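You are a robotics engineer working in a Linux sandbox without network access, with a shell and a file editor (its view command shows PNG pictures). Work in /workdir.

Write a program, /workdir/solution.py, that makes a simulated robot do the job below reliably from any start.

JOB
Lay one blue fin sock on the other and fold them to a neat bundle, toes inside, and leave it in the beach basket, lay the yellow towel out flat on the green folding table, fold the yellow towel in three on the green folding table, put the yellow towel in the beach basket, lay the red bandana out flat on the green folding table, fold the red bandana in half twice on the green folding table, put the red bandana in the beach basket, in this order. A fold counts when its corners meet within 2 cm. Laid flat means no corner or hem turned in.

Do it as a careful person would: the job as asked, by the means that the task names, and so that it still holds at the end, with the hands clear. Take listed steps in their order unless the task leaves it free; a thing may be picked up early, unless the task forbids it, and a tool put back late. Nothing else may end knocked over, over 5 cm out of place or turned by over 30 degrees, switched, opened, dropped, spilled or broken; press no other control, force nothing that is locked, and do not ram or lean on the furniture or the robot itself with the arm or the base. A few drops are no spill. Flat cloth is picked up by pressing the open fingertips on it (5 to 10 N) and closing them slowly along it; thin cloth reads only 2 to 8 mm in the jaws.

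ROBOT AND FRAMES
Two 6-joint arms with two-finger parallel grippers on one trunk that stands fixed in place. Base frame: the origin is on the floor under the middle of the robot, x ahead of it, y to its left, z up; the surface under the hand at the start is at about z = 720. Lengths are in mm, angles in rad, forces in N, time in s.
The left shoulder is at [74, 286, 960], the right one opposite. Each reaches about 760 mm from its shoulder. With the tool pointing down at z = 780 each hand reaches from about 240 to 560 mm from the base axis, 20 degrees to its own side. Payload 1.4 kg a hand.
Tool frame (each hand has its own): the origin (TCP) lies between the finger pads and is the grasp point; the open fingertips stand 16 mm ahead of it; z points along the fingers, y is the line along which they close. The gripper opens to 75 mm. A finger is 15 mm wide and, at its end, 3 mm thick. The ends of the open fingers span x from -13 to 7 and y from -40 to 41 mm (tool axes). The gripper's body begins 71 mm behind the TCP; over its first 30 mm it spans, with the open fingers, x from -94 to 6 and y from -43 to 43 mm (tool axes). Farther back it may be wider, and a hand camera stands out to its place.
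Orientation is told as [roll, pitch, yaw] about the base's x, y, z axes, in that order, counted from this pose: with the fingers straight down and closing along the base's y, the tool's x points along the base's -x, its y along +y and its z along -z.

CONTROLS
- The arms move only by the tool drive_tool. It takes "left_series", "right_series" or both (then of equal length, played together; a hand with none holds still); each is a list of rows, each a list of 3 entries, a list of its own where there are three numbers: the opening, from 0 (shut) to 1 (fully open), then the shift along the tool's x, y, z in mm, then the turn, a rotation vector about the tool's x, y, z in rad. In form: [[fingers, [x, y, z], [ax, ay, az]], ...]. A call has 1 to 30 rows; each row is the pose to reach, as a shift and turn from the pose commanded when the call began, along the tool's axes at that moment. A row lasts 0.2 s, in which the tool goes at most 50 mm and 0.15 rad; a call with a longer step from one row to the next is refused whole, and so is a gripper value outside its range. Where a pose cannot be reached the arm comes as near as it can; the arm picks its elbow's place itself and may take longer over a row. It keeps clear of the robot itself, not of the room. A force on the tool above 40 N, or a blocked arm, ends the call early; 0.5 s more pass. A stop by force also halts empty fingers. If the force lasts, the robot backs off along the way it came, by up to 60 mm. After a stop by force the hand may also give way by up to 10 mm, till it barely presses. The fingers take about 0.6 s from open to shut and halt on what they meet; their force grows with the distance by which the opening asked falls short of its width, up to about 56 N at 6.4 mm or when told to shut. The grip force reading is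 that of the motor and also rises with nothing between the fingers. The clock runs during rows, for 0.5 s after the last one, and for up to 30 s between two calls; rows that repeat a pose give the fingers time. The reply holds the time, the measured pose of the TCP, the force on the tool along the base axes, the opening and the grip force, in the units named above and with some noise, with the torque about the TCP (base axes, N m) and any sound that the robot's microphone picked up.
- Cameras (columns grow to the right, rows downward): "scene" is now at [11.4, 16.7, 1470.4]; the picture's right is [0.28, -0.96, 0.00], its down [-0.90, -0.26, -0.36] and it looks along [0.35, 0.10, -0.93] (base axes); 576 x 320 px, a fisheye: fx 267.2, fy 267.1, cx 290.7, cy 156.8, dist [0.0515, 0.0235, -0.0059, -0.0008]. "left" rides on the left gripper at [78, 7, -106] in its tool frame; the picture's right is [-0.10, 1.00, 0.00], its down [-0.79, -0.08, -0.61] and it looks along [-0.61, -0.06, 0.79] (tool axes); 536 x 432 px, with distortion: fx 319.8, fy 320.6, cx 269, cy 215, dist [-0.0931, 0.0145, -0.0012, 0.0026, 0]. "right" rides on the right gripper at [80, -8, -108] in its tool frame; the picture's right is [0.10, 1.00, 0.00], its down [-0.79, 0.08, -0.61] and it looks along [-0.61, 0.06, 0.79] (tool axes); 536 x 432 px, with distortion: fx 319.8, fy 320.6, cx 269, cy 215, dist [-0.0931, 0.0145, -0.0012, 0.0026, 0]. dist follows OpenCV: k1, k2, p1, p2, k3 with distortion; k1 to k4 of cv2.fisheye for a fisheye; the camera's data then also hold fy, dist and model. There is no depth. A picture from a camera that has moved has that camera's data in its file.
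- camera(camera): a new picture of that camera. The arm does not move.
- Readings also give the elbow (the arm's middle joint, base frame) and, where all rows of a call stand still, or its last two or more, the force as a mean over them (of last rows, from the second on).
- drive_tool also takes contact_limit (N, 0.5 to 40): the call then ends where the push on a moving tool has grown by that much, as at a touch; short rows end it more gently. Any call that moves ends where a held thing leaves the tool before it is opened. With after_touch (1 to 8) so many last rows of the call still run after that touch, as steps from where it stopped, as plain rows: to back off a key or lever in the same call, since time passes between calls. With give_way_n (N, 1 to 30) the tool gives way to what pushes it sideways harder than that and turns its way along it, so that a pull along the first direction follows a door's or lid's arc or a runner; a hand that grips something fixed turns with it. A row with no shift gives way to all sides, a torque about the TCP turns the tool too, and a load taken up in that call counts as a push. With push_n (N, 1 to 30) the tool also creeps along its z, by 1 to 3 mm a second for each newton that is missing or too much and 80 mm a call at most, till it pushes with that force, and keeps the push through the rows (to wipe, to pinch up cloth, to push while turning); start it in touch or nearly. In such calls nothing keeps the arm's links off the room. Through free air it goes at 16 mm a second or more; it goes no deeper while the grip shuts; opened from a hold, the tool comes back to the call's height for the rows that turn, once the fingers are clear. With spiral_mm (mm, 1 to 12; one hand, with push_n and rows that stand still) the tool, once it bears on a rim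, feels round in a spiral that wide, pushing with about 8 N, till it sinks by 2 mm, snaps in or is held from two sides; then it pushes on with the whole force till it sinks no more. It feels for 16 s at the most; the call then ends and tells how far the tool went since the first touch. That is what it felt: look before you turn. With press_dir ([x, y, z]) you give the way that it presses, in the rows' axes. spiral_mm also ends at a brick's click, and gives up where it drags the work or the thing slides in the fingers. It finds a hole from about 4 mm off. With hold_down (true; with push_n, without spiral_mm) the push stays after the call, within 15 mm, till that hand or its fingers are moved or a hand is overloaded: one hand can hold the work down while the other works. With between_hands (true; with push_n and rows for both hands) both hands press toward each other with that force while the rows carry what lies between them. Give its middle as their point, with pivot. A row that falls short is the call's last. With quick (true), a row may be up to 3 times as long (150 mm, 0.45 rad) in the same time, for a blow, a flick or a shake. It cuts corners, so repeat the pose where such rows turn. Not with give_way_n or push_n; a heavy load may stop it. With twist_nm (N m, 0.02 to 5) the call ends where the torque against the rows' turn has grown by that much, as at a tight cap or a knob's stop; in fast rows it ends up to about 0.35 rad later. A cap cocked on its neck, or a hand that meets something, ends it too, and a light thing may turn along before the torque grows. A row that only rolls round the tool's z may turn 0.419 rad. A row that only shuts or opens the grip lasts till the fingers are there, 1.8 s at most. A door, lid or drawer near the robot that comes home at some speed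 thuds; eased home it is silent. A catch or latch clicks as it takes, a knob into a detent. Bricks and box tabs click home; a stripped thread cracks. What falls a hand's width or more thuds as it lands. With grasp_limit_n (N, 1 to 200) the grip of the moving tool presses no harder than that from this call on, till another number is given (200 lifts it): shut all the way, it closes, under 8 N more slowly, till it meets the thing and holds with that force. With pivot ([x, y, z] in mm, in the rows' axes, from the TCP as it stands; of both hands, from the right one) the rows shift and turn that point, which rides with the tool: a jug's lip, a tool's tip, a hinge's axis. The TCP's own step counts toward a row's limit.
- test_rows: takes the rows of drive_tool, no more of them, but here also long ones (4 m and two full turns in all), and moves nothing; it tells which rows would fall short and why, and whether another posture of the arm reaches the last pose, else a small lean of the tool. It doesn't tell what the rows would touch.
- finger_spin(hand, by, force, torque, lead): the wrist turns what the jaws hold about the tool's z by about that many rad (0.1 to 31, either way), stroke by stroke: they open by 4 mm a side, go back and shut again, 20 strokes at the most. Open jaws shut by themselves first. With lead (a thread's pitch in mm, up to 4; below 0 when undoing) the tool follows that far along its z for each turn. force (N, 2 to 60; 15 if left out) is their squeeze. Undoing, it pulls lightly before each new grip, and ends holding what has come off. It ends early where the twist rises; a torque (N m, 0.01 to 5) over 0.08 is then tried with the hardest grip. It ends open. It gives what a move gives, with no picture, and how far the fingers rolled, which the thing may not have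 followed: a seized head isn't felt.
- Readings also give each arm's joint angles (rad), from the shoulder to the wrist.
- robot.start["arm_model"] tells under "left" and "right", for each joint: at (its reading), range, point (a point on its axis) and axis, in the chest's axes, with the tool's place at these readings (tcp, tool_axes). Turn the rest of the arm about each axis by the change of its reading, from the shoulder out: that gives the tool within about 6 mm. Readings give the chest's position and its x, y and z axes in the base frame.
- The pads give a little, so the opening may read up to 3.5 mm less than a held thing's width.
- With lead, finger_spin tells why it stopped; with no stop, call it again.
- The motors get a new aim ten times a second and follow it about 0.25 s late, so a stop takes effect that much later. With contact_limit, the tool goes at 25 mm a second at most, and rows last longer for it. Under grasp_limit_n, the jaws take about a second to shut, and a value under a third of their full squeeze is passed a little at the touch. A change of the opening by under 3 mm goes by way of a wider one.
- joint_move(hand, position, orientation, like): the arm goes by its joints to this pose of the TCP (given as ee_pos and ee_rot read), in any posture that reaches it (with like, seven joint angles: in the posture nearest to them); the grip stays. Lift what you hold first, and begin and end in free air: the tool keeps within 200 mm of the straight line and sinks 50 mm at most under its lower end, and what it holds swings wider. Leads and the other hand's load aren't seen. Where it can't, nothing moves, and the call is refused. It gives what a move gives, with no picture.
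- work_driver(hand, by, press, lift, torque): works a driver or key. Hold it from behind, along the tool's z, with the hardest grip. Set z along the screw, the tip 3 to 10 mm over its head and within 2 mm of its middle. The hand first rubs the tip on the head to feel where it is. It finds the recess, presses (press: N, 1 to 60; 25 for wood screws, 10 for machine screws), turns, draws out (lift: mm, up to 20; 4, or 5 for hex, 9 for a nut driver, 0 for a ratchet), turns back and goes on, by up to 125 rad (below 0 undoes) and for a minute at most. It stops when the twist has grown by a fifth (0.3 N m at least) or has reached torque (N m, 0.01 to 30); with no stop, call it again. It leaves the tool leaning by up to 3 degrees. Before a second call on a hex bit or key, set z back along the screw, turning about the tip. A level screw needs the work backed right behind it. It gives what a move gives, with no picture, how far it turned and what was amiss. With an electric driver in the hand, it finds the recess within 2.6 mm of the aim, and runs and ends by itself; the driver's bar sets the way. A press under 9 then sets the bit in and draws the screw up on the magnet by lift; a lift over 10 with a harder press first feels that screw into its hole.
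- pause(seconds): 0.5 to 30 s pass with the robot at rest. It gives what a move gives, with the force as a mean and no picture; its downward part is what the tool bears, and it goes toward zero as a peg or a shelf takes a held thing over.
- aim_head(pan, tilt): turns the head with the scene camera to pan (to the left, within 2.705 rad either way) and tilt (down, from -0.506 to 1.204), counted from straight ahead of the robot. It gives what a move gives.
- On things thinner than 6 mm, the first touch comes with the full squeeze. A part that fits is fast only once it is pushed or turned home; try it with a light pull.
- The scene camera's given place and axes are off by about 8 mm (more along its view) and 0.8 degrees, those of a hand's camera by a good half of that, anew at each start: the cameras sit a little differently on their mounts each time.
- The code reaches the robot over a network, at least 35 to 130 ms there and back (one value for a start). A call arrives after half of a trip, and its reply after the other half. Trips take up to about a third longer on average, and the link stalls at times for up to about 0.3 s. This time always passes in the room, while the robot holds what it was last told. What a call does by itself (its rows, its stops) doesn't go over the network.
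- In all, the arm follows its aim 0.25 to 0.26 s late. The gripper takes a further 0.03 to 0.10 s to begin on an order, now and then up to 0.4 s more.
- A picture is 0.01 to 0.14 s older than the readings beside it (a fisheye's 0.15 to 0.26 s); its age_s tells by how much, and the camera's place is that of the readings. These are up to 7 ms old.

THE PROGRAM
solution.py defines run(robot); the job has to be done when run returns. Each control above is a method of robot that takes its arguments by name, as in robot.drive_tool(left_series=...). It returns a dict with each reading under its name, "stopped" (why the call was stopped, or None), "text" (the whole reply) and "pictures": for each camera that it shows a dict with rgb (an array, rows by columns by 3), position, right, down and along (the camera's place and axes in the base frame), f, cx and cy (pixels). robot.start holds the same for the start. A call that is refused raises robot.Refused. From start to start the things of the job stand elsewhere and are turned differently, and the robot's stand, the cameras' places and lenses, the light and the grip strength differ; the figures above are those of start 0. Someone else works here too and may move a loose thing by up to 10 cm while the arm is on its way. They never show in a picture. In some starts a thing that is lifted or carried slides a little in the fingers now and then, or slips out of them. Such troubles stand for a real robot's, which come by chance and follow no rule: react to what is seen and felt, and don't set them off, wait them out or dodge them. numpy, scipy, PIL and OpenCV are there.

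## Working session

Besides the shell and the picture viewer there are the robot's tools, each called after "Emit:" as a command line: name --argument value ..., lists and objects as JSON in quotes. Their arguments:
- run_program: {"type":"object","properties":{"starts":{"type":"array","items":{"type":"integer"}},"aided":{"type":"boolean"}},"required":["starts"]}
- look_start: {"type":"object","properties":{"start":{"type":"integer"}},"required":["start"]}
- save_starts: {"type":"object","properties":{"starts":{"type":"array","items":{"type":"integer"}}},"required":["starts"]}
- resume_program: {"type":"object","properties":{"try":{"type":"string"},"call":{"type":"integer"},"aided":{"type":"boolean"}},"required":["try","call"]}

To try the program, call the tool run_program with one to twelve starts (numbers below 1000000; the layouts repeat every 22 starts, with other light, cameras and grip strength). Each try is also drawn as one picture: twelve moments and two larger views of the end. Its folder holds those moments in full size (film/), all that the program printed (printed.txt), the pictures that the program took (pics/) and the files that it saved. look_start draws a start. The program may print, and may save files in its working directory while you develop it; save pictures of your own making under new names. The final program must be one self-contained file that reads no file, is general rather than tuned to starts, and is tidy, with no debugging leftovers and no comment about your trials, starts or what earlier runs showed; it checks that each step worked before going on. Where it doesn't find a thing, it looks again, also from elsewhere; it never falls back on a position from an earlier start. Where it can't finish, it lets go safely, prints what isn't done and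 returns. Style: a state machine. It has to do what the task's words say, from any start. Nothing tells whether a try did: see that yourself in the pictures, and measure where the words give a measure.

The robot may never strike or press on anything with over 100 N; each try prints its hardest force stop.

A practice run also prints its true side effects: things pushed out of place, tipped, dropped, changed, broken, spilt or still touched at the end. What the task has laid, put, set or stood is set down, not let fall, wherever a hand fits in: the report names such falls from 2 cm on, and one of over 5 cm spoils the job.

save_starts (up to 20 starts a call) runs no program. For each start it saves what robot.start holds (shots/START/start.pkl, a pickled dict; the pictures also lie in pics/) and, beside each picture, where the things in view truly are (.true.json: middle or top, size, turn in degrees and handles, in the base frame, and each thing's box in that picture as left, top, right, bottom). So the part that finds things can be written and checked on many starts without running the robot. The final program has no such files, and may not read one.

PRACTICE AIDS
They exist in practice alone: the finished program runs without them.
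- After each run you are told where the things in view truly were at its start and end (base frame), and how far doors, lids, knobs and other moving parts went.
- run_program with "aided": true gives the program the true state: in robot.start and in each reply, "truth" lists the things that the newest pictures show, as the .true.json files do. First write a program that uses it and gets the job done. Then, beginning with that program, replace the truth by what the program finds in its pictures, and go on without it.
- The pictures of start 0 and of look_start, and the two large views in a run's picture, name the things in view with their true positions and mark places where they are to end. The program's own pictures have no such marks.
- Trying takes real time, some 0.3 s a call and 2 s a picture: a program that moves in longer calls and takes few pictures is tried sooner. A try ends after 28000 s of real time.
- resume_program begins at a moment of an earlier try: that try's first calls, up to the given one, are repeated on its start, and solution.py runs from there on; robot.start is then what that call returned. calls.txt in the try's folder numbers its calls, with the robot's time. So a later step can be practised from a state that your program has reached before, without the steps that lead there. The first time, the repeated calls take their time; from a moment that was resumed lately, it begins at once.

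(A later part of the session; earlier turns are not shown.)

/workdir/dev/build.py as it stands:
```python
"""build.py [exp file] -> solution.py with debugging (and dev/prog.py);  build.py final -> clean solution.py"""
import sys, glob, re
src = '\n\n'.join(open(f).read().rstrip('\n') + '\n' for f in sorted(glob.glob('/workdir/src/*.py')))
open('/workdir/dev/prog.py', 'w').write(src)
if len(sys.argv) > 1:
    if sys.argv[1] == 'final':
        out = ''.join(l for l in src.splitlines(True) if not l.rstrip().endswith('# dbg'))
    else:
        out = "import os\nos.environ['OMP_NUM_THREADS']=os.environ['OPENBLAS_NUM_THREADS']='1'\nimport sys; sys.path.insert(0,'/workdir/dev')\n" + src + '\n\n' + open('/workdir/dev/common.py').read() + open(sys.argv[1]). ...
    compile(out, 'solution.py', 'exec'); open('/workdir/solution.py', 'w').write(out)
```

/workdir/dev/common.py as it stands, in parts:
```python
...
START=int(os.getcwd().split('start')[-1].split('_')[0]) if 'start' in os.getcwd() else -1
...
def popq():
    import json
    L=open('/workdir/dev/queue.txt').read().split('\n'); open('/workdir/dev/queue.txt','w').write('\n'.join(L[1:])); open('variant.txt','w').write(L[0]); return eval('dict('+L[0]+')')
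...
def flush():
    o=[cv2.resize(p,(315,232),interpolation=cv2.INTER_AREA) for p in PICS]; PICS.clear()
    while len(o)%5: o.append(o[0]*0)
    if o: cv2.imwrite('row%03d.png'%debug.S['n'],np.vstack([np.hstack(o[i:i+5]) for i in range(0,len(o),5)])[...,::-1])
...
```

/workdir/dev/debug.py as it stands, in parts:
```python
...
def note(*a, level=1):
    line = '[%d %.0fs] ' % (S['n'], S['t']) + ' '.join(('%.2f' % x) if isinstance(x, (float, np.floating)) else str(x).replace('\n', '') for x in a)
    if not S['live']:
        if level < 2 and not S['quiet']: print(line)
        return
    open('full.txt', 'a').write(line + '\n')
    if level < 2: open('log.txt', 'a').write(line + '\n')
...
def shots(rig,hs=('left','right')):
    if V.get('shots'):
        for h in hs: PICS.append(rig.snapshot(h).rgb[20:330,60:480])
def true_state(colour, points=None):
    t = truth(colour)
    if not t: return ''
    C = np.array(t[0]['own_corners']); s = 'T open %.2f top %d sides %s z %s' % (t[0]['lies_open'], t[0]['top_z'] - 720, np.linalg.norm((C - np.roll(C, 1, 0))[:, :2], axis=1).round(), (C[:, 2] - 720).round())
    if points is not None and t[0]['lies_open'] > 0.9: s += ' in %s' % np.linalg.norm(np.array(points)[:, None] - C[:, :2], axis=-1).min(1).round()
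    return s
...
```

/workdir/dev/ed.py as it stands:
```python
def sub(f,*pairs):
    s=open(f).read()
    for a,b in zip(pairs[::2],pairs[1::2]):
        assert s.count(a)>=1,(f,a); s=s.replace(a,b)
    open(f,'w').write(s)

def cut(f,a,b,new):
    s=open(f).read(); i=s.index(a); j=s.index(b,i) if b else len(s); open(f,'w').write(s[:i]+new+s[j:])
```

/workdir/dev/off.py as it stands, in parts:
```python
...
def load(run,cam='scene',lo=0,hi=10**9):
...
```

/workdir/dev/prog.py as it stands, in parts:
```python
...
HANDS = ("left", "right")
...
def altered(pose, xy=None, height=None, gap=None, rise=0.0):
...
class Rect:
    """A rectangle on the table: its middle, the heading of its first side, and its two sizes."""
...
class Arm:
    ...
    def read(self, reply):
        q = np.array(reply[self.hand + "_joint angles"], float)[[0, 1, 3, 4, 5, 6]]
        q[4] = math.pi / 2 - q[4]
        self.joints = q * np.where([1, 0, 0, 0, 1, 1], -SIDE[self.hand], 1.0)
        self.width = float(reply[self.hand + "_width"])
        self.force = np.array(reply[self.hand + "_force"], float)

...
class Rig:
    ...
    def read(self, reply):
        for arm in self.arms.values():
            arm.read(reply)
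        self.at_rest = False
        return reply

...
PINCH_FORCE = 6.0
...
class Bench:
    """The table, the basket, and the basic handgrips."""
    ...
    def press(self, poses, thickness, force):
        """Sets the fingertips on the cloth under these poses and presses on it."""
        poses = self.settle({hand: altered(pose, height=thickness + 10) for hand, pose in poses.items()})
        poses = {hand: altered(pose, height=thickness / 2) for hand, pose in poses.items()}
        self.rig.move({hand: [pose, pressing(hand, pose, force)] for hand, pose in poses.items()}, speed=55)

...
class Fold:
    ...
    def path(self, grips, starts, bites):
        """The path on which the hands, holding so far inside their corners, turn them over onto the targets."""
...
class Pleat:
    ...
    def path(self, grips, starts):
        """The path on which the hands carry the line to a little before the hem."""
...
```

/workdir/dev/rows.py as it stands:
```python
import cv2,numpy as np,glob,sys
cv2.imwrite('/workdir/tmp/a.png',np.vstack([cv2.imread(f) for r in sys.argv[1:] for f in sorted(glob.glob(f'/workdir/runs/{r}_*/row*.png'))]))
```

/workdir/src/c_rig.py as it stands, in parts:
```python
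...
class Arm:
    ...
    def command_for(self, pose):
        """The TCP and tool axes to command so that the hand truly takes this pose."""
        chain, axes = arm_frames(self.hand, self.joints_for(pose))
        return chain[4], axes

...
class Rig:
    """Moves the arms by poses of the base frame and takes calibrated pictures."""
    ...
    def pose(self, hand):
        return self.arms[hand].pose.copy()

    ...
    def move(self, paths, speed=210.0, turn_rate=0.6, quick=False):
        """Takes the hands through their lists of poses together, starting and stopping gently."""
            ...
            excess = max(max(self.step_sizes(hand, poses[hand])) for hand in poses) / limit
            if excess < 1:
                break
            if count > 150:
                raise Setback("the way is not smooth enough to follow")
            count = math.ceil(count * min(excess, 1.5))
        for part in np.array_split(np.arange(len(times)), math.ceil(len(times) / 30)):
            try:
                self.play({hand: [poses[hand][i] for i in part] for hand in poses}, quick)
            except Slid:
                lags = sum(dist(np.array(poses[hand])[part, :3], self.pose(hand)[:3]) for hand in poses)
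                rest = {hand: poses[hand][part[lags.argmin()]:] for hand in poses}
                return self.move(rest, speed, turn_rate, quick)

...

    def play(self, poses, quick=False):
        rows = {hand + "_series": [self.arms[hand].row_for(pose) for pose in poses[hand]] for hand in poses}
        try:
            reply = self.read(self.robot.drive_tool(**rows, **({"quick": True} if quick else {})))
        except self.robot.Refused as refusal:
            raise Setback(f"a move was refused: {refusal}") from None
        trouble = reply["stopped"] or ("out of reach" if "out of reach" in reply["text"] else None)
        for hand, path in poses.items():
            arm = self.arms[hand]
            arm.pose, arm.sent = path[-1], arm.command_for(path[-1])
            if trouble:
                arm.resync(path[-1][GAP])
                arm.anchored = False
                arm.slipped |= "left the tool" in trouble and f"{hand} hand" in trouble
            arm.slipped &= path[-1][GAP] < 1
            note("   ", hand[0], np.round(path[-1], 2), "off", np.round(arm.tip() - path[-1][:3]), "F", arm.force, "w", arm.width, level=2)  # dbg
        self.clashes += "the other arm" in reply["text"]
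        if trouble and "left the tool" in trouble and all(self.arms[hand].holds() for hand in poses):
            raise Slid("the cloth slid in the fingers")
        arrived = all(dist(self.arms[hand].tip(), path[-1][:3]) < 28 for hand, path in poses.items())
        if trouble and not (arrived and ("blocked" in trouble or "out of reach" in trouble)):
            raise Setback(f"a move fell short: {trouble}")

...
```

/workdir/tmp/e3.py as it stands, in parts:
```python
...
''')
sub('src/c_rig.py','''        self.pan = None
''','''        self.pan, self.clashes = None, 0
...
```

```bash
cd /workdir && ls runs/082_start2 | head -20; ls runs/082_start2/film; cat runs/082_start2/printed.txt | tail -5; sed -n 1,251p src/a_geometry.py | grep -n "^def \|^class \|^[A-Z_, ]* =" | cut -c1-170
```

```text
calls.txt
dbg
film
film.png
full.txt
log.txt
meta
pics
printed.txt
solution.py
variant.txt
00_0s.png
01_104s.png
02_308s.png
03_386s.png
04_509s.png
05_549s.png
06_658s.png
07_752s.png
08_834s.png
09_855s.png
10_922s.png
11_952s.png
Setback: a move fell short: stopped in row 5 (right hand): the force on the tool passed its limit at 40 N (the readings are from after the stop); the commanded pose is now the measured one
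13:TABLE_Z = 720.0
14:SHOULDER_Z = 960.0
15:JAW = 75.0
16:HANDS = ("left", "right")
17:SIDE = {"left": 1.0, "right": -1.0}
18:OTHER = {"left": "right", "right": "left"}
19:ARM_BASE = {hand: np.array([60.0, 300.0 * SIDE[hand]]) for hand in HANDS}
20:UPPER_ARM, FOREARM, WRIST_LINK, ELBOW_CRANK = 264.0, 252.3, 74.0, 0.2403
21:WRIST_TO_TCP = np.array([44.1, 0.0, 166.4])
22:TCP_TO_TIP = np.array([4.0, 0.0, 16.0])
23:FINGERS_DOWN = np.diag([-1.0, 1.0, -1.0])
24:UP = np.array([0.0, 0.0, 1.0])
25:PLATE_FRONT = 152.0
26:MAX_TWIST = 1.85
27:JOINT_STIFFNESS = np.array([68e3, 68e3, 68e3, 16e3, 16e3, 16e3])
30:X, Y, Z, YAW, TILT, ROLL, GAP = range(7)
34:DONE, AGAIN, UNDONE = range(3)
37:class Setback(Exception):
43:def unit(v):
48:def dist(a, b):
52:def heading(v):
56:def direction(angle):
60:def perp(v):
65:def turned(v, angle):
69:def wrap(angle, period=2 * math.pi):
73:def off_line(points, start, end):
79:def spin(rotvec):
85:def tool_axes(pose):
90:def tool_angles(axes):
97:def solve_arm(hand, pose):
118:def arm_frames(hand, q):
141:TOOL_BALLS = np.array([[-8, 0, -20, 14], [-25, 0, -50, 28], [-82, 36, -88, 32], [-82, -36, -88, 32], [-20, 38, -80, 29],
143:PLATE_MARGINS = np.array([8, 8, 8, 8, 8, 8, 8, 18, 0, 0])
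146:def arm_balls(hand, q):
154:def plate_gap(hand, q):
161:def within_reach(hand, pose, spare=12.0):
172:def balls_gap(a, b):
178:def pose_balls(hand, pose):
182:def arms_gap(poses):
187:def outward(hand, xy):
192:def stance(hand, xy, height, yaw=None, tilt=0.0, gap=0.0, max_tilt=2.1, min_tilt=-0.4, spare=16.0):
203:def leaned(hand, pose, lean):
210:LEANS = 0.08 * np.array(sorted(range(-6, 28), key=abs))
213:def poise(hand, xy, height, yaw=None, lean=(0.0, 0.0), spare=16.0):
225:def pressing(hand, pose, force):
238:def lean_of(pose):
242:def altered(pose, xy=None, height=None, gap=None, rise=0.0):
```

```bash
cd /workdir && cat > tmp/pl.py <<'E'
import glob,re
for f in sorted(glob.glob('runs/0[5-8]*/full.txt')):
    L=open(f).read().split('\n'); on=False; last=''
    for i,l in enumerate(L):
        if '] fold 0' in l: on=True; continue
        if on and '] pinch' in l: last=l
        if on and 'PINCH' in l:
            if 'towel' in l:
                s=re.sub(r"array|np.float64|[()']|left: |right: ",'',last.split('pinch')[1]); t=re.sub(r"array|np.float64|[()']",'',l.split('towel')[1])
                print(f[5:-9].replace('_start','/'),l.split()[0][1:],re.sub(r'[ ,]+',' ',s.replace('left:','').replace('right:','|').replace('. ',' ').replace('.,',' ').replace('.]',']')),re.sub(r'[ ,]+',' ',re.sub(r'\[[^\[\]]*\]|#\d:\d+','',t))[9:])
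            on=False
E
python3 tmp/pl.py; cat dev/common.py | cut -c1-200; sed -n 225,237p src/a_geometry.py
```

```text
057/0 273  { [267 125 723] [-0.3 1.8 8.1] -5 | [ 281 -126 724] [ 0.4 -1.6 7.7] -5} 4 [ -0.17 0.5 4.1 4.1 0.17 0.5 3.4 3.2 ]
057/1 210  { [278 125 720] [ 0.1 -0.1 2.6] -6 | [ 264 -140 723] [ 0.5 -0.6 4.7] -4} 4 [ -0.17 0.5 4.7 4.5 0.17 0.5 3.6 2.2 ]
057/3 264  { [283 142 723] [-0.4 1.9 10.9] -5 | [ 270 -100 723] [-0.8 -2.4 8.4] -6} 4 [ -0.35 0.5 2.5 2.5 0.17 0.5 3.7 3.3 ]
057/4 237  { [276 125 722] [-1.1 0.7 8.2] -6 | [ 274 -134 719] [0.3 0.4 3.1] -5} 4 [ -0.35 0.5 4.2 2.3 0.17 0.5 3.5 3.3 ]
057/7 179  { [280 123 723] [-0.4 1.1 6.7] -5 | [ 264 -125 722] [-0.8 -0.8 7.8] -5} 4 [ -0.17 0.5 3.0 2.6 0.0 0.6 3.0 2.7 ]
063/0 311  { [538 135 723] [-0.7 -0.1 6.5] -24 | [ 564 -107 723] [-2.8 -0.1 6.9] -28} 4 [ 0.0 0.5 4.6 4.8 0.26 0.5 4.7 4.3 ]
063/10 354  { [577 149 724] [2.4 0.5 8.1] -28 | [ 573 -120 723] [-1.5 -1.3 7.4] -29} 4 [ -0.26 0.5 4.0 3.3 0.26 0.5 5.1 4.3 ]
063/7 158  { [551 138 723] [-1.7 1.1 6.8] -25 | [ 562 -110 724] [-1.8 -1.2 8.5] -27} 4 [ 0.0 0.5 4.5 3.8 0.0 0.5 4.2 3.7 ]
063/8 254  { [546 132 723] [-0.3 1.4 8.8] -25 | [ 592 -122 726] [ 3.1 -1.4 9 ] -31} 4 [ 0.0 0.5 4.8 3.9 0.52 0.5 3.9 3.9 ]
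063/8 357  { [579 116 723] [ 0.4 1.2 10.8] -29 | [ 554 -124 726] [ 0.7 -1 8.7] -26} 4 [ -0.26 0.5 4.0 4.0 0.0 0.5 4.7 4.6 ]
063/8 511  { [529 141 723] [0.1 0.4 7.4] -23 | [ 553 -104 726] [ 1.2 -0.6 7.8] -26} 4 [ 0.0 0.5 4.9 4.7 0.0 0.5 4.4 3.4 ]
070/10 324  { [579 136 723] [1.7 0.6 9.4] -28 | [ 553 -126 723] [-4 -1.4 9.1] -26} 4 [ -0.26 0.5 4.9 3.9 0.0 0.5 4.4 3.8 ]
070/10 546  { [575 130 724] [0.4 1 8.7] -28 | [ 563 -123 724] [ 0.2 -0.3 6.7] -27} 4 [ -0.26 0.5 5.0 4.0 0.0 0.5 4.3 3.6 ]
070/12 203  { [545 133 725] [0.1 0.2 8 ] -25 | [ 559 -116 723] [-0.1 -1 8.2] -26} 4 [ 0.0 0.5 4.2 3.4 0.0 0.5 4.7 4.7 ]
070/12 414  { [542 167 724] [0 1 8.7] -23 | [569 -78 724] [-0.1 0.1 9.1] -30} 4 [ 0.0 0.5 4.3 3.9 0.26 0.5 4.2 3.7 ]
070/16 490  { [590 110 724] [-0.1 1.1 7.1] -31 | [ 549 -131 723] [-1.6 -0.4 6.9] -25} 4 [ -0.26 0.6 4.5 4.6 0.0 0.5 4.5 4.6 ]
070/3 163  { [569 124 721] [ 0.5 -0.2 7.4] -27 | [ 558 -120 722] [-4.2 -1.9 7.9] -26} 4 [ 0.0 0.5 3.8 3.7 -0.0 0.5 4.4 4.3 ]
076/10 132  { [543 137 725] [1.4 0.9 7.4] -24 | [ 561 -107 723] [-1.6 -0.1 7.1] -27} 4 [ 0.0 0.5 4.5 3.9 -0.0 0.5 4.8 3.7 ]
076/10 338  { [576 148 722] [1.4 0.4 6.9] -27 | [585 -99 724] [-3.1 -1.1 7.8] -32} 4 [ 0.0 0.5 4.5 4.0 0.26 0.6 4.7 4.0 ]
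076/10 559  { [571 152 718] [-1.2 0.1 4.8] -27 | [ 565 -118 725] [ 0.7 -0.4 8.2] -27} 4 [ 0.0 0.5 3.4 3.4 -0.0 0.5 4.9 4.9 ]
076/12 217  { [558 123 725] [1.5 0 8.9] -27 | [ 556 -127 723] [-2.3 -1.6 6.8] -26} 4 [ 0.0 0.5 4.1 4.1 0.0 0.5 3.9 3.9 ]
076/12 346  { [571 106 724] [-2.9 1.1 6.4] -29 | [ 543 -124 723] [-0.1 -0.5 6.2] -25} 4 [ -0.26 0.5 3.9 3.9 0.0 0.5 3.6 3.6 ]
076/23 250  { [605 212 726] [1.2 0.1 8.6] -28 | [579 -44 724] [-0.4 -0.8 8.2] -34} 4 [ -0.26 0.5 5.2 4.9 0.26 0.6 3.6 3.6 ]
076/39 283  { [547 128 723] [0.3 0.4 8.8] -25 | [ 576 -111 722] [-3.7 -1.4 6 ] -29} 4 [ 0.0 0.5 3.9 3.9 0.26 0.5 4.5 3.7 ]
076/39 496  { [558 132 723] [-1.3 0.8 7.2] -26 | [ 586 -113 722] [-2.9 -1.1 6.7] -31} 4 [ 0.0 0.5 3.7 3.6 0.26 0.6 4.2 4.1 ]
076/5 172  { [542 154 721] [0.5 0.4 8.2] -24 | [575 -99 724] [-1.1 0.3 7.3] -29} 4 [ 0.0 0.5 4.4 4.3 0.26 0.5 5.1 4.0 ]
076/5 406  { [582 120 721] [-2.9 1.1 7.4] -29 | [ 551 -128 723] [-2.2 -1.4 8.3] -25} 4 [ -0.26 0.5 5.3 4.7 0.0 0.5 4.6 3.9 ]
076/7 309  { [550 136 722] [-2.7 1.1 8.1] -25 | [ 590 -103 723] [-0.6 -1 8.8] -32} 4 [ 0.0 0.5 3.7 3.7 0.26 0.6 6.8 3.9 ]
076/7 476  { [578 124 723] [-2.1 0.6 7.8] -29 | [ 580 -123 724] [ 1.7 -1.5 10.3] -29} 4 [ -0.26 0.5 4.4 4.4 0.26 0.5 3.7 3.7 ]
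082/0 230  { [548 124 722] [0.7 0.6 6.7] -25 | [ 589 -113 724] [-2.7 -1.1 8 ] -31} 4 [ 0.0 0.5 4.8 3.7 0.26 0.6 4.0 3.3 ]
082/10 205  { [551 147 724] [-1.7 1.5 6.7] -25 | [ 573 -100 724] [1.9 0.7 6.1] -29} 4 [ 0.0 0.5 4.9 4.8 0.26 0.5 4.7 3.9 ]
082/14 135  { [574 132 723] [-1.7 0.7 9 ] -28 | [ 577 -120 724] [-0.7 -1.3 6.9] -29} 4 [ -0.26 0.5 4.6 3.8 0.26 0.5 4.8 4.0 ]
082/16 173  { [564 123 724] [-0.4 0.8 8.2] -27 | [ 565 -127 724] [2.9 0.1 8 ] -27} 4 [ 0.0 0.5 4.3 4.2 0.0 0.5 6.9 6.8 ]
082/2 363  { [554 134 722] [0.3 0.7 7.4] -25 | [ 589 -105 723] [ 1.4 -0.6 7.9] -31} 4 [ 0.0 0.5 4.4 4.1 0.26 0.6 4.8 3.8 ]
082/23 412  { [564 144 726] [5 0.3 7.9] -26 | [ 569 -120 723] [-0.9 -0.7 7.6] -28} 4 [ 0.0 0.5 4.4 3.5 0.0 0.5 5.8 4.3 ]
082/3 437  { [560 114 721] [ 0 -0.6 7 ] -27 | [ 572 -140 723] [-1.8 -1 8.3] -27} 4 [ 0.0 0.5 4.5 3.9 0.26 0.5 4.9 4.4 ]
082/35 385  { [577 98 721] [-2.6 1.3 8.9] -30 | [ 570 -159 724] [ 2.2 -1.1 7.7] -26} 4 [ -0.26 0.5 5.0 4.0 0.0 0.5 4.2 3.7 ]
082/4 152  { [551 161 724] [-0.9 1.4 7.5] -24 | [576 -86 723] [-2.9 -0.3 7.2] -30} 4 [ 0.0 0.5 4.3 3.4 0.26 0.5 4.7 4.0 ]
082/5 253  { [573 176 721] [-0.1 -0.1 9.3] -27 | [600 -66 725] [-0.1 -1.6 7.8] -36} 4 [ 0.0 0.5 6.3 6.2 0.52 0.6 4.6 3.6 ]
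082/8 212  { [592 106 723] [-3.1 1.2 6.8] -32 | [ 567 -132 726] [ 0.2 -0.9 8.2] -27} 4 [ -0.26 0.6 3.5 3.5 0.0 0.5 4.1 4.1 ]
import debug, traceback, pickle
START=int(os.getcwd().split('start')[-1].split('_')[0]) if 'start' in os.getcwd() else -1
def corners(name): return np.array(debug.truth(name)[0]['own_corners'])
def snap(b,name,pan=0.0):
    c=b.overview(pan); show(name,c,[],[np.array(t['own_corners']) for k in('yellow','red','blue') for t in debug.truth(k) or []]); return c
def setup(robot):
    b=Bench(Rig(robot)); f=f'/workdir/dev/cache/{START}.pkl'
    if os.path.exists(f):
        b.rig.mounts,E,b.table,b.basket=pickle.load(open(f,'rb')); b.table=Rect(*b.table); b.basket=Rect(*b.basket)
        for h,a in b.rig.arms.items(): a.errors=E[h]; a.resync()
        b.park()
    else:
        b.survey(); b.calibrate(); b.survey()
        pickle.dump((b.rig.mounts,{h:a.errors for h,a in b.rig.arms.items()},*[(r.centre,r.angle,r.size) for r in (b.table,b.basket)]),open(f,'wb'))
    return b
def toss(b,xy,to=None,h=None,z=0):
    to=b.basket.centre-[70,0] if to is None else to
    h=h or ('right' if b.basket.centre[1]<0 else 'left'); p=stance(h,xy,z,gap=60); b.travel({h:altered(p,height=60)}); b.rig.move({h:altered(p,height=z-6)},speed=120); b.rig.play({h:[altered(p,height=
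    q=stance(h,to,250); b.rig.move({h:[altered(p,height=250,gap=0),q,stance(h,to,60)]},speed=240); b.rig.move({h:altered(b.rig.pose(h),gap=60)})
def run(robot):
    robot=debug.Proxy(robot)
    try: experiment(robot)
    except Exception: note(traceback.format_exc()[-600:].replace('\n',' | ').replace('  ','').replace('^','').replace('~',''))
    note('real',debug.time.time()-debug.S['t0'])
def letgo(b):
    rig=b.rig
    hs=[h for h in HANDS if rig.pose(h)[GAP]<1]
    if hs:
        if max(rig.pose(h)[2] for h in hs)>760: rig.move({h:poise(h,[np.clip(rig.pose(h)[0]-0.4*(rig.pose(h)[2]-720),260,520),rig.pose(h)[1]],25,rig.pose(h)[3]) for h in hs})
        b.release(hs)
def quad(s):
    return np.array([min((c.point for c,f in s.corners),key=lambda c:dist(c,p)) for p in Rect.around(s.patch.outline).corners()])
def choice(P,i,j,share,twist=-0.5,bite=33.):
    o={0:1,1:0,2:3,3:2} if {i,j} in({0,3},{1,2}) else {0:3,3:0,1:2,2:1}
    return [Spot(P[k],unit(P[k-1]-P[k])+unit(P[(k+1)%4]-P[k]),bite,0.55,True) for k in(i,j)],[P[k]+share*(P[o[k]]-P[k]) for k in (i,j)],twist
def report(sp,tag):
    fab=sp.fabric; s=sp.look(); C=corners(fab.colour); R=Rect.around(s.patch.outline)
    note(tag,'open',debug.truth(fab.colour)[0]['lies_open'],'flat',s.flat(),[round(f,2) for c,f in s.corners],dist(C,np.roll(C,1,0)).round(),R.size.round(),s.patch.area/R.size.prod(),*([C] if s.flat()
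    return s
def photo(b,xy):
    h='left' if xy[1]>0 else 'right'; b.park([OTHER[h]]); b.travel({h:b.viewpoint(h,np.array(xy[:2]),150)}); b.rig.snapshot(h)
def popq():
    import json
    L=open('/workdir/dev/queue.txt').read().split('\n'); open('/workdir/dev/queue.txt','w').write('\n'.join(L[1:])); open('variant.txt','w').write(L[0]); return eval('dict('+L[0]+')')
from debug import PICS
V.update(stretch=0,over=0,H=103,slack=8,bump=0.4,t0=0.5,low=7,sweep=35,bite1=(33,45),bite2=(44,56),steady=1,shots=1)
def top(sp,tag):
    s=sp.look(); t=debug.truth(sp.fabric.colour)[0]; C=np.array(t['own_corners']); note(tag,C,t['lies_open'],t['top_z'],Rect.around(s.patch.outline).size)
    ch=Chart(sp.rig.look_from_head(),s.patch.centre-[200,270],s.patch.centre+[200,270],1.0); PICS.append(debug.draw(ch,[],[None,None,C])[...,::-1]); return s
def flush():
    o=[cv2.resize(p,(315,232),interpolation=cv2.INTER_AREA) for p in PICS]; PICS.clear()
    while len(o)%5: o.append(o[0]*0)
    if o: cv2.imwrite('row%03d.png'%debug.S['n'],np.vstack([np.hstack(o[i:i+5]) for i in range(0,len(o),5)])[...,::-1])
def squeeze(rig,s):
    for a in rig.arms.values(): a.shut=s
def pressing(hand, pose, force):
    """The pose to command so that the soft joints press the fingertips straight down where they stand in this one."""
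    def tip_frame(q):
        chain, axes = arm_frames(hand, q)
        return chain[4] + axes @ TCP_TO_TIP, axes

    q = solve_arm(hand, pose)[0]
    levers = np.array([tip_frame(q + 1e-4 * step)[0][2] - tip_frame(q)[0][2] for step in np.eye(6)]) / 1e-4
    tip, axes = tip_frame(q - force * levers / JOINT_STIFFNESS)
    yaw, tilt, roll = tool_angles(axes)
    return np.array([*tip, pose[YAW] + wrap(yaw - pose[YAW]), tilt, roll, pose[GAP]])
```

View /workdir/tmp/a.png

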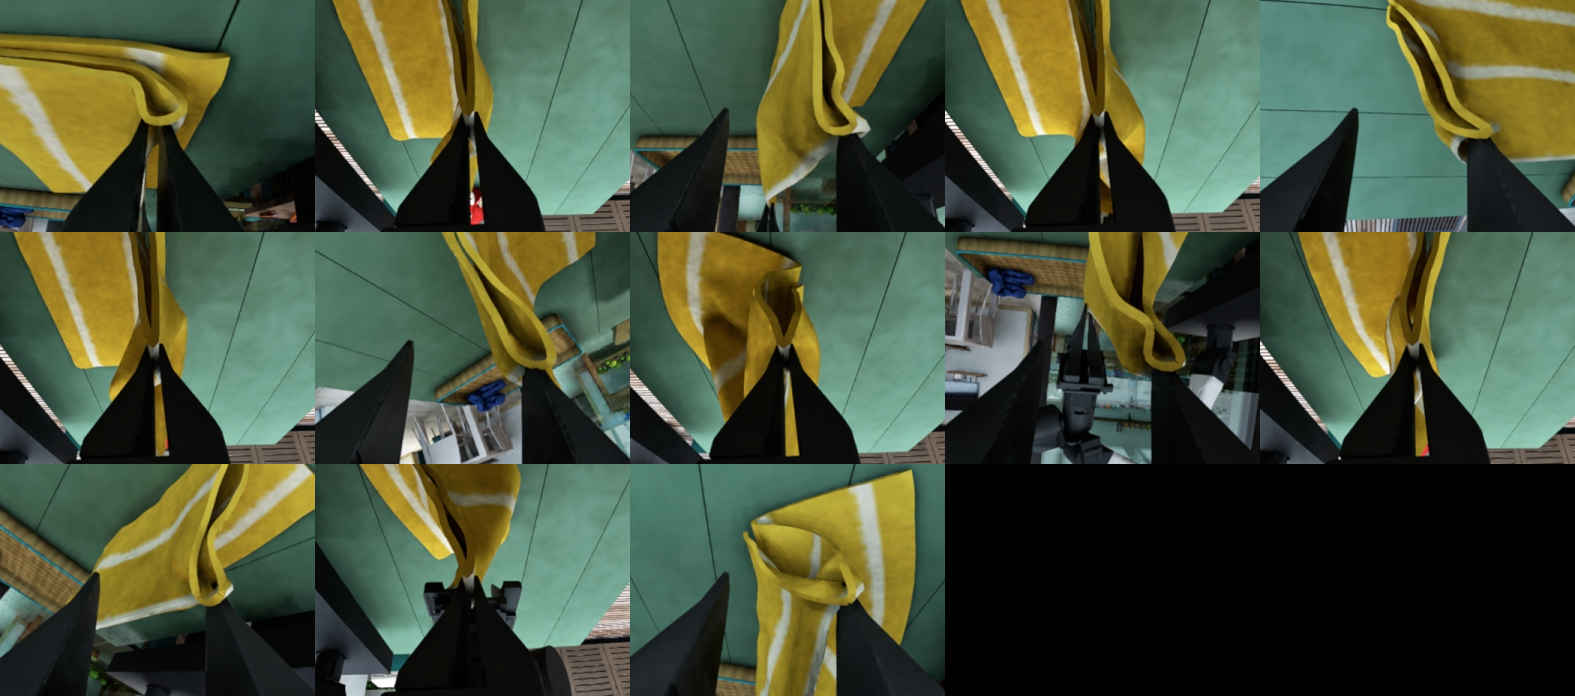

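```bash
cd /workdir && sed -n 168,177p runs/082_start16/calls.txt | cut -c1-700; grep -E "^\[17[0-4] " runs/082_start16/full.txt | cut -c1-200
```

```text
168 302.5 s camera
169 302.7 s camera
170 304.0 s drive_tool
171 306.0 s drive_tool
172 307.4 s drive_tool
173 308.8 s drive_tool
174 312.6 s drive_tool
175 313.6 s pause
176 313.7 s camera
177 313.9 s camera
[170 304s]     l [565.97 122.45 735.    -1.57   0.5    0.    50.  ] off [1. 2. 5.] F [ 2.  -0.7  0.2] w 49.80
[170 304s]     r [ 565.25 -125.35  735.      1.58    0.5    -0.     50.  ] off [0. 1. 2.] F [-4.1  0.2  0.4] w 50.30
[171 306s]     l [545.55 129.13 692.93  -1.55   0.46  -0.07  50.  ] off [19. -6. 31.] F [-0.4  0.8  8.2] w 49.80
[171 306s]     r [ 545.52 -133.49  693.15    1.56    0.46    0.07   50.  ] off [20.  7. 30.] F [2.9 0.1 8. ] w 50.30
[171 306s] pinch {'left': (array([564., 123., 724.]), array([-0.4,  0.8,  8.2]), -27), 'right': (array([ 565., -127.,  724.]), array([2.9, 0.1, 8. ]), -27)}
[172 307s]     l [520.55 129.03 692.93  -1.55   0.46  -0.07   0.  ] off [38. -7. 31.] F [ 4.2 -0.8  6.8] w 4.30
[172 307s]     r [ 520.52 -133.59  693.15    1.56    0.46    0.07    0.  ] off [33.  9. 30.] F [2.5 0.3 8. ] w 6.90
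[172 307s]   width {'left': 4.3, 'right': 6.9}
[173 309s]     l [540.97 122.35 734.    -1.57   0.5    0.     0.  ] off [ 3. -1. -2.] F [-0.5  0.5  0. ] w 4.20
[173 309s]     r [ 540.25 -125.46  734.      1.58    0.5    -0.      0.  ] off [ 2.  1. -4.] F [ 1.3  1.1 -0.9] w 6.80
[173 309s] PINCH towel 0.00 0.04 [(array([566., 122.]), np.float64(0.0), np.float64(0.5), 4.3, 4.2, '#1:139'), (array([ 565., -125.]), np.float64(0.0), np.float64(0.5), 6.9, 6.8, '#0:135')]
[174 313s]     l [264.3  123.06 743.    -1.57   0.5    0.     0.  ] off [ 5. -6.  4.] F [ 0.4 -0.8 -0.1] w 4.20
[174 313s]     r [ 261.99 -129.32  743.      1.58    0.5    -0.      0.  ] off [6. 4. 5.] F [0.7 0.5 0.7] w 6.80
```

```bash
cd /workdir && cp -r src tmp/src_bak8 && python3 - <<'E'
import sys; sys.path.insert(0,'dev')
from ed import *
sub('src/c_rig.py','def play(self, poses, quick=False):','def play(self, poses, **options):','**rows, **({"quick": True} if quick else {})','**rows, **options','for hand in poses}, quick)','for hand in poses}, quick=quick)')
E
cat > dev/exp34.py <<'E'
def experiment(robot):
    V.update(popq()); b=Bench(Rig(robot)); rig=b.rig
    rig.mounts,E,b.table,b.basket=pickle.load(open(f'/workdir/dev/cache/{START}.pkl','rb')); b.table=Rect(*b.table); b.basket=Rect(*b.basket)
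    P={'left':np.array([565.97,122.45,722.5,-1.57,0.5,0,50]),'right':np.array([565.25,-125.35,722.5,1.58,0.5,0,50])}
    Q={'left':[545.55,129.13,692.93,-1.55,0.46,-0.07,50],'right':[545.52,-133.49,693.15,1.56,0.46,0.07,50]}
    for h,a in rig.arms.items(): a.errors=E[h]; a.pose=np.array(Q[h]); a.sent=a.command_for(a.pose)
    W=lambda:[rig.arms[h].width for h in HANDS]+[robot.last[h+'_gripper_force'] for h in HANDS]
    for i,(dx,gap) in enumerate(V['T']):
        if i: b.press({h:altered(p,p[:2]+[dx,0],gap=gap) for h,p in P.items()},5,PINCH_FORCE)
        Q={h:rig.pose(h) for h in HANDS}
        rows={h:[altered(q,q[:2]-[(1-s)*gap/2,0],gap=s*gap) for s in (1,0.72,0.45,0.2,0)] for h,q in Q.items()}
        rig.play({h:r[1:] for h,r in rows.items()},grasp_limit_n=V['L']); w=[W()]
        rig.play({h:r[-1:] for h,r in rows.items()}); w.append(W())
        if i==0 or max(w[-1][:2])>9:
            shots(rig); rig.move({h:altered(p,p[:2]+[dx-gap/2,0],height=14,gap=0) for h,p in P.items()},speed=110); w.append(W()); shots(rig)
            rig.move({h:r[-1] for h,r in rows.items()},speed=80)
        rig.play({h:r[3::-1] for h,r in rows.items()})
        rig.move({h:altered(p,p[:2]+[dx,0],height=60,gap=gap) for h,p in P.items()}); shots(rig,['right'])
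        note(dx,gap,w,true_state('yellow')[:24])
    flush()
E
echo "L=14,T=[(0,50),(-6,50),(-12,50),(6,50),(12,50),(18,50),(0,72),(8,72),(16,72),(24,72)]" > dev/queue.txt; python3 dev/build.py dev/exp34.py
```

```text
(no output)
```

Emit:
resume_program --try "082_start16" --call 171 --aided true

```text
start 16: the program ran to its end; ended at 440 s after 118 calls; force stops 0; side effects: none; picture: runs/086_start16/film.png
truly, at the start (base frame, mm): beach basket top [523.0, 425.0, 724.0], turned 95.0 degrees; blue fin sock middle [570.0, -76.0, 723.0], its own corners (two of the hem, then the upper outer ends) [[721.0, -184.0, 726.0], [607.0, -1.0, 722.0], [384.0, -17.0, 723.0], [394.0, -92.0, 726.0]], the middle of its top edge [591.0, -97.0, 722.0], 100% lying open; blue fin sock middle [575.0, 100.0, 723.0], its own corners (two of the hem, then the upper outer ends) [[696.0, -41.0, 726.0], [630.0, 165.0, 722.0], [409.0, 203.0, 723.0], [401.0, 128.0, 726.0]], the middle of its top edge [591.0, 75.0, 722.0], 100% lying open; yellow towel middle [624.0, -412.0, 742.0], its own corners [[681.0, -444.0, 723.0], [612.0, -543.0, 723.0], [543.0, -489.0, 732.0], [724.0, -288.0, 759.0]], 26% lying open; green folding table top [450.0, -10.0, 720.0], turned 90.0 degrees; red bandana middle [321.0, -359.0, 754.0], its own corners [[296.0, -369.0, 721.0], [382.0, -233.0, 721.0], [262.0, -358.0, 721.0], [283.0, -501.0, 721.0]], 15% lying open
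truly, at the end (base frame, mm): blue fin sock middle [652.0, 499.0, 738.0], its own corners (two of the hem, then the upper outer ends) [[702.0, 497.0, 725.0], [627.0, 516.0, 739.0], [615.0, 483.0, 729.0], [666.0, 470.0, 726.0]], the middle of its top edge [702.0, 491.0, 750.0], 33% lying open; blue fin sock middle [661.0, 498.0, 766.0], its own corners (two of the hem, then the upper outer ends) [[686.0, 465.0, 725.0], [667.0, 542.0, 751.0], [617.0, 503.0, 747.0], [651.0, 464.0, 750.0]], the middle of its top edge [675.0, 486.0, 786.0], 31% lying open; yellow towel middle [457.0, -2.0, 725.0], its own corners [[656.0, -144.0, 723.0], [674.0, 134.0, 723.0], [238.0, 132.0, 723.0], [236.0, -152.0, 723.0]], 84% lying open; green folding table top [450.0, -10.0, 720.0], turned 90.0 degrees; red bandana middle [360.0, -454.0, 749.0], its own corners [[375.0, -507.0, 721.0], [332.0, -345.0, 721.0], [290.0, -458.0, 733.0], [321.0, -586.0, 723.0]], 15% lying open; beach basket middle [524.0, 426.0, 740.0], turned 95.0 degrees
truly, parts that move: middle sliding door slides from 0 (shut) to 950 (open) mm: 950 at the start, 950 to 950 on the way, 950 at the end; inner sliding door slides from 0 (shut) to 1900 (open) mm: 1900 at the start, 1900 to 1900 on the way, 1900 at the end; jaw of the second pink peg turns from 0 (shut) to 17 (open) degrees: -0 at the start, -0 to -0 on the way, -0 at the end
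```

```bash
cd /workdir; cat runs/086*/log.txt | cut -c1-200; python3 dev/rows.py 086
```

```text
[14 318s] 0 50 [[25.7, 26.3, 0.0, 0.0], [4.0, 4.5, 32.5, 18.7], [4.4, 4.5, 17.7, 16.4]] T open 0.91 top 20 sides
[22 329s] -6 50 [[25.6, 26.0, 0.1, 0.1], [4.1, 4.9, 24.2, 19.3]] T open 0.91 top 20 sides
[38 344s] -12 50 [[25.3, 25.4, 0.1, 0.0], [13.4, 14.1, 0.7, 1.7], [4.6, 5.0, 16.8, 17.1]] T open 0.90 top 21 sides
[46 355s] 6 50 [[5.3, 4.6, 10.3, 20.9], [5.3, 4.5, 11.2, 16.9]] T open 0.88 top 25 sides
[54 366s] 12 50 [[4.9, 4.4, 20.1, 35.1], [5.0, 5.1, 17.3, 16.4]] T open 0.87 top 21 sides
[70 381s] 18 50 [[30.1, 28.0, 0.0, 0.1], [18.5, 16.0, 0.1, 1.0], [4.6, 4.5, 16.1, 16.4]] T open 0.84 top 32 sides
[86 399s] 0 72 [[20.7, 24.0, 0.0, 2.2], [0.0, 10.5, 3.0, 4.1], [0.0, 4.7, 0.6, 16.6]] T open 0.82 top 36 sides
[94 411s] 8 72 [[34.2, 34.3, 0.0, 0.0], [4.6, 4.9, 22.5, 14.1]] T open 0.83 top 33 sides
[102 423s] 16 72 [[23.6, 23.4, 1.8, 0.7], [4.7, 4.2, 38.8, 24.8]] T open 0.82 top 31 sides
[118 440s] 24 72 [[50.4, 55.4, 0.0, 0.0], [8.9, 14.1, 3.8, 3.8], [4.6, 3.1, 15.4, 10.4]] T open 0.84 top 21 sides
[118 440s] real 939.04
```

View /workdir/tmp/a.png

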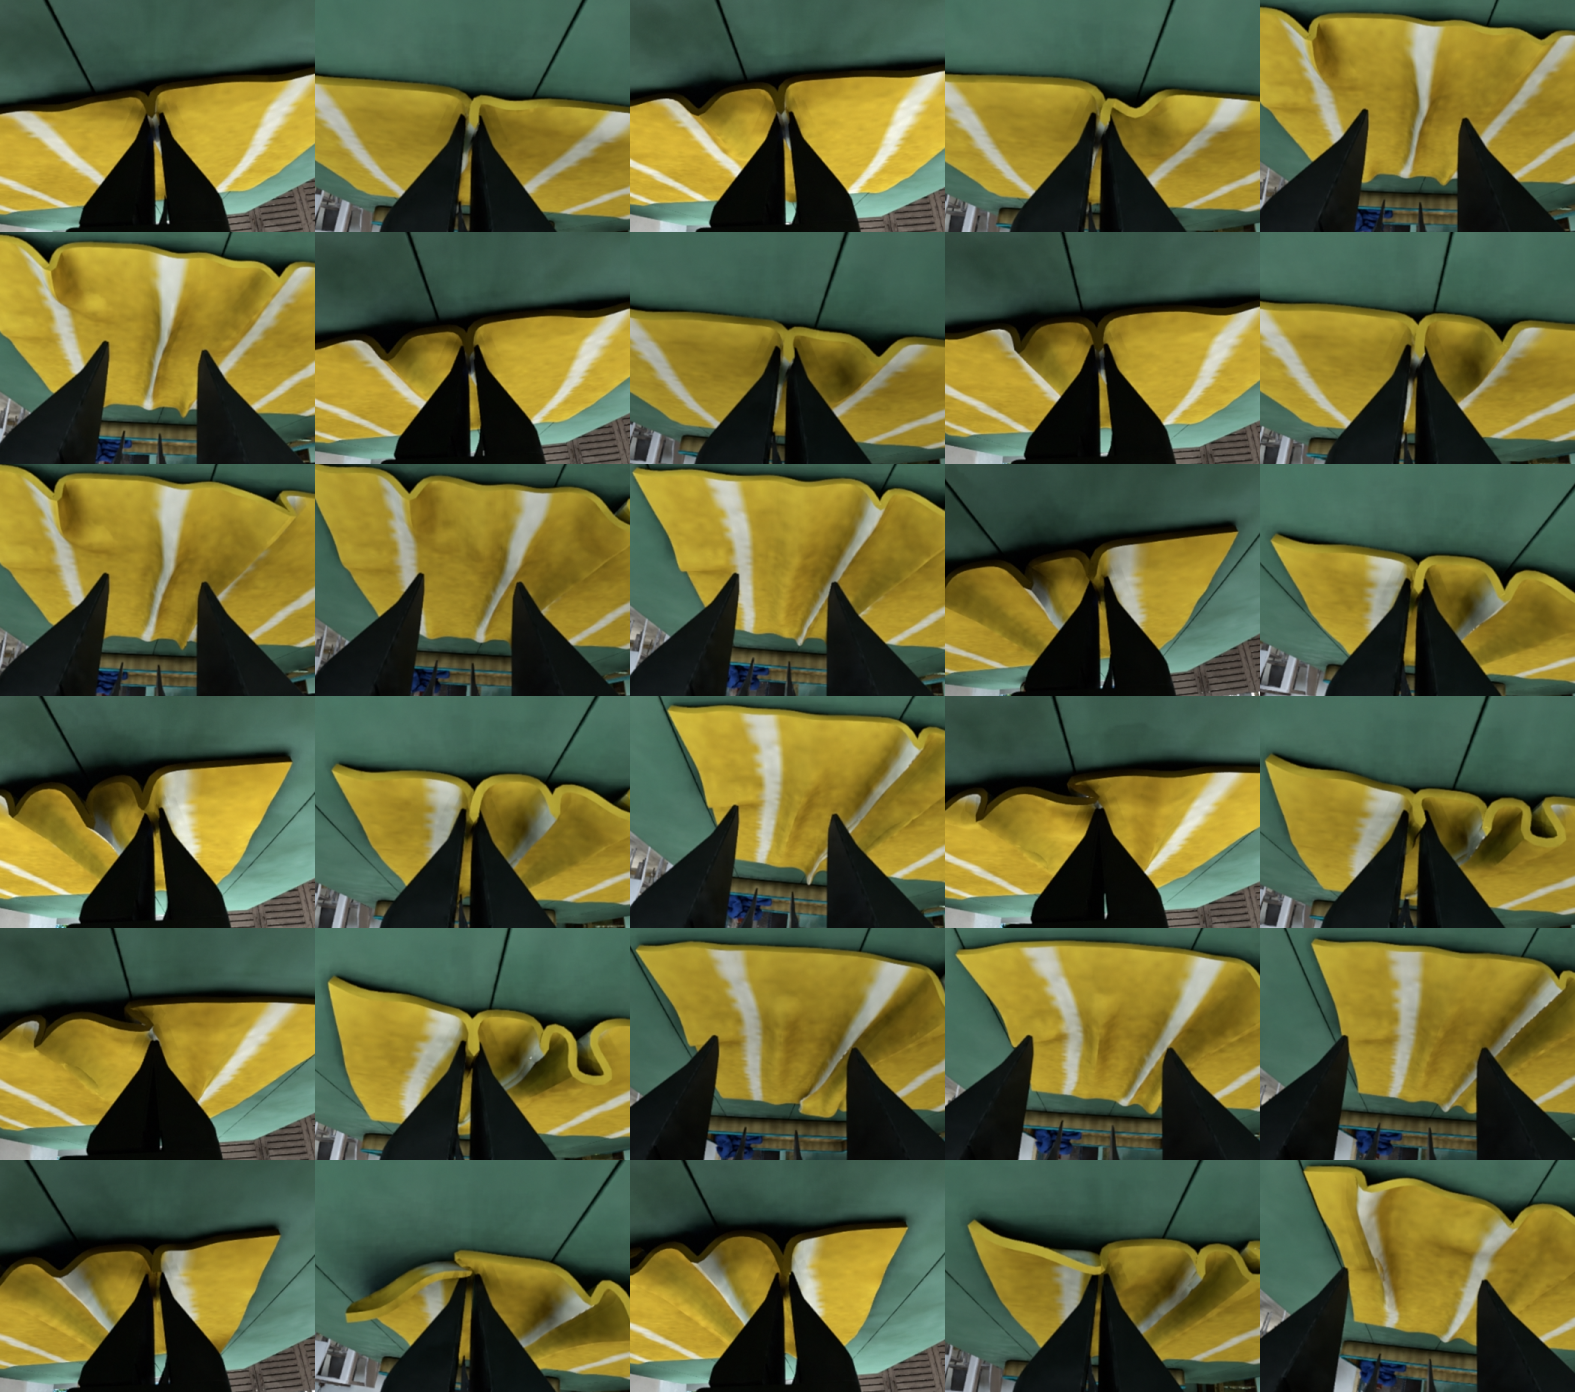

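```bash
cd /workdir && for s in 0 2 3 4 8 10 14 23 35 39; do echo "== $s"; dev/ev 082 $s "SETBACK" | sed 's/SETBACK //; s/a move fell short: //; s/the commanded pose.*//' | cut -c1-130; done; python3 - <<'E'
import glob,re,numpy as np
W=[]
for f in glob.glob('/workdir/runs/0[6-8]*/log.txt'):
    for l in open(f):
        if '] taut' in l:
            W+=[(float(a),int(b)) for a,b in re.findall(r"\(([\d.]+), '#\d:(\d+)'\)",l)]
W=np.array(W); print(len(W),sorted(map(tuple,W[W[:,0]<1.6].tolist())))
E
```

```text
== 0
[882] the left arm cannot reach [217 119 759]
== 2
[40] stopped in row 5 right hand: the force on the tool passed its limit at 40 N the readings are from after the stop; 
== 3
[164] out of reach
[590] stopped in row 3 left hand: the force on the tool passed its limit at 40 N the readings are from after the stop; 
[885] out of reach
[1146] stopped in row 13 right hand: the force on the tool passed its limit at 40 N the readings are from after the stop; the comm
== 4
== 8
== 10
[565] stopped in row 10 right hand: the force on the tool passed its limit at 40 N the readings are from after the stop; the comma
[599] out of reach
[719] the is not where it was seen
[890] out of reach
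[891] out of reach
[892] out of reach
== 14
== 23
[53] the sock is not where it was seen
[59] the sock is not where it was seen
[242] the towel is not where it was seen
[248] the towel is not where it was seen
[393] the towel is not where it was seen
[525] stopped in row 7 left hand: the arm was blocked; 
[533] stopped in row 9 left hand: the arm was blocked; 
[551] the is not where it was seen
[597] stopped in row 7 left hand: the arm was blocked; 
[829] the cannot be slid from where it lies
[830] the cannot be slid from where it lies
[831] the cannot be slid from where it lies
[832] the cannot be slid from where it lies
[833] the cannot be slid from where it lies
[884] the is not where it was seen
[959] stopped in row 4 left hand: the force on the tool passed its limit at 40 N the readings are from after the stop; 
== 35
== 39
[30] the right arm cannot reach [240 19 746]
[37] the right arm cannot reach [234 28 747]
[43] the right arm cannot reach [234 29 747]
[49] the right arm cannot reach [236 29 747]
[55] the right arm cannot reach [232 28 747]
[61] the right arm cannot reach [234 29 747]
[67] the right arm cannot reach [232 26 765]
778 [(0.4, 14.0), (0.4, 612.0), (0.5, 587.0), (0.5, 616.0), (1.1, 4.0), (1.1, 8.0), (1.2, 8.0), (1.2, 29.0), (1.2, 637.0), (1.3, 9.0), (1.4, 6.0), (1.4, 7.0), (1.4, 10.0), (1.4, 22.0), (1.4, 24.0), (1.5, 8.0), (1.5, 9.0), (1.5, 9.0), (1.5, 10.0), (1.5, 16.0), (1.5, 19.0), (1.5, 28.0), (1.5, 30.0), (1.5, 45.0)]
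```

```bash
cd /workdir && f(){ echo "== $1"; F=full W=135 dev/ev 082 $1 "^\[($2) " | grep -v "width\|pinch {\|SETBACK\|STATE"; }; f 39 "3[3-7]"; f 2 "39|40"; f 3 "16[34]|589|590|88[45]|114[56]"; f 10 "56[45]|599|88[9]|890" ; f 0 "88[12]"
```

```text
== 39
[33] SOCKS [33140] 0 0 []
[34] SOCKFOLD 0 33140 4516 [376 158] T [[-137 132 5] [-44 -63 1] [180 -69 2] [176 6 5] [-113 118 7] [-43 -66 6] [173 -62 7] [166
[35] r [235.01 19.5 780 0.91 -0.3 0 70 ] off [-1 2 2] F [-2.3 -3.1 0.4] w 69.30
[37] closer right [230.18 38.38] [-0.81 8.5 ]
== 2
[39] r [236.36 25.51 735 0.66 -0.46 -0.09 58 ] off [-0 2 1] F [-1.3 -2.4 0.7] w 58.10
[40] STOPPED stopped in row 5 right hand: the force on the tool passed its limit at 40 N the readings are from after the stop; the 
[40] r [239.27 25.06 701.01 0.66 -0.48 -0.11 58 ] off [-0 6 28] F [-0.2 -1.4 2.1] w 58.10
== 3
[163] TEXT ["right hand out of reach approached as far as the arm can: row 3 row 3: the arm would meet the robots body; short by 4
[163] r [221.2 -118.77 735 2.44 0.7 0.24 68 ] off [-1 -2 14] F [-0.3 0.4 0.6] w 68
[164] TEXT ["right hand out of reach approached as far as the arm can: row 1 row 1: the arm would meet the robots body; short by 4
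[164] r [221.46 -123.21 715.3 2.44 0.69 0.26 68 ] off [-2 4 32] F [-0.3 -0.6 0.3] w 68
[589] l [245.65 163.66 732 -2.14 0.7 0.04 45 ] off [-1 1 0] F [-0.5 0.2 1.3] w 45.40
[589] r [269.5 -226.43 732 2.05 0.5 -0.04 45 ] off [3 3 1] F [1 0 0.5] w 44.90
[590] STOPPED stopped in row 3 left hand: the force on the tool passed its limit at 40 N the readings are from after the stop; the
[590] l [242.22 169.88 714.63 -2.14 0.68 0.02 45 ] off [3 -6 10] F [0.2 0.8 3.5] w 45.80
[590] r [261.07 -232.95 716.15 2.04 0.49 -0.02 45 ] off [8 7 9] F [1.4 0.4 0.7] w 44.90
[884] TEXT [left hand out of reach approached as far as the arm can: row 5 row 5: the arm would meet the other arm; short by 3.0 
[884] l [224.05 120.02 730.24 -1.57 -0.01 -0.19 23.9 ] off [1 4 -1] F [-0.2 -0.3 1.1] w 23.50
[884] r [224.05 -162.02 731.25 1.57 -0.04 0.28 23.9 ] off [-1 4 -1] F [-0.6 -0.7 0.3] w 23.80
[885] TEXT [left hand out of reach approached as far as the arm can: row 2 row 2: the arm would meet the other arm; short by 19.0
[885] l [254.05 120.02 773 -1.57 0.19 0 75 ] off [-31 5 -37] F [-0.8 0.8 0.6] w 27.50
[885] r [254.05 -162.02 773 1.57 0.19 -0 75 ] off [-30 -3 -19] F [0.6 1.7 -1 ] w 26.80
[1145] r [279.93 -40.38 745 2.33 -0.04 0.38 2 ] off [-1 -2 3] F [0.1 0.5 0.3] w 1.70
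[1145] l [377.92 52.48 740 -0.66 0.43 -0.55 40 ] off [1 -2 3] F [0.3 1.2 1.5] w 39.50
[1146] STOPPED stopped in row 13 right hand: the force on the tool passed its limit at 40 N the readings are from after the stop;
[1146] l [365.48 64.27 706.47 -0.65 0.37 -0.53 40 ] off [13 -15 29] F [-0.5 -0.1 -0.3] w 39.50
[1146] r [218.76 -97.58 721.94 1.52 -0.52 0.37 2 ] off [20 26 7] F [-0.5 -0.5 -0.2] w 1.70
== 10
[564] l [420 304.73 958 1.57 -0 -0.46 0 ] off [-3 5 -0] F [-1.5 -0.2 -0.7] w 2.70
[564] r [420 -298.12 958 -1.57 -0 0.46 0 ] off [2 -6 -1] F [-0.9 0.7 0 ] w 0.50
[565] STOPPED stopped in row 10 right hand: the force on the tool passed its limit at 40 N the readings are from after the stop; t
[565] l [266 309.23 728 1.57 0 -0 0 ] off [46 0 23] F [0 -0.2 1.6] w 2.70
[565] r [266 -302.62 728 -1.57 0 0 0 ] off [49 1 29] F [0.7 0 -0.1] w 0.50
[599] TEXT ["right hand out of reach approached as far as the arm can: row 3 row 3: the arm cant take that pose from this posture;
[599] l [390 214.54 790 1.57 0 -0.07 0 ] off [277 -6 301] F [2.8 -0.5 0.9] w 1.70
[599] r [390 -207.92 790 -1.57 0 0.07 0 ] off [282 8 304] F [-0.6 0.3 -1.4] w 1.90
[889] TEXT [left hand out of reach approached as far as the arm can: row 6 row 6: the arm would meet the other arm; short by 4.0 
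[889] l [276.19 61.46 780 -2.39 -0 -0.24 2 ] off [-1 2 4] F [-0.4 2.1 -0.9] w 2.50
[890] TEXT [left hand out of reach approached as far as the arm can: row 1 row 1: the arm would meet the other arm; short by 3.0 
[890] l [276.19 61.46 745 -2.39 -0 -0.24 2 ] off [-1 1 33] F [0.6 -0.7 0.6] w 2.50
[890] r [385.38 -55.48 740 -0.26 -0.34 0.21 40 ] off [-1 1 33] F [-2.5 0 1.2] w 40.80
== 0
[882] closer left [229.16 143.98] [-21.33 -6.27]
```

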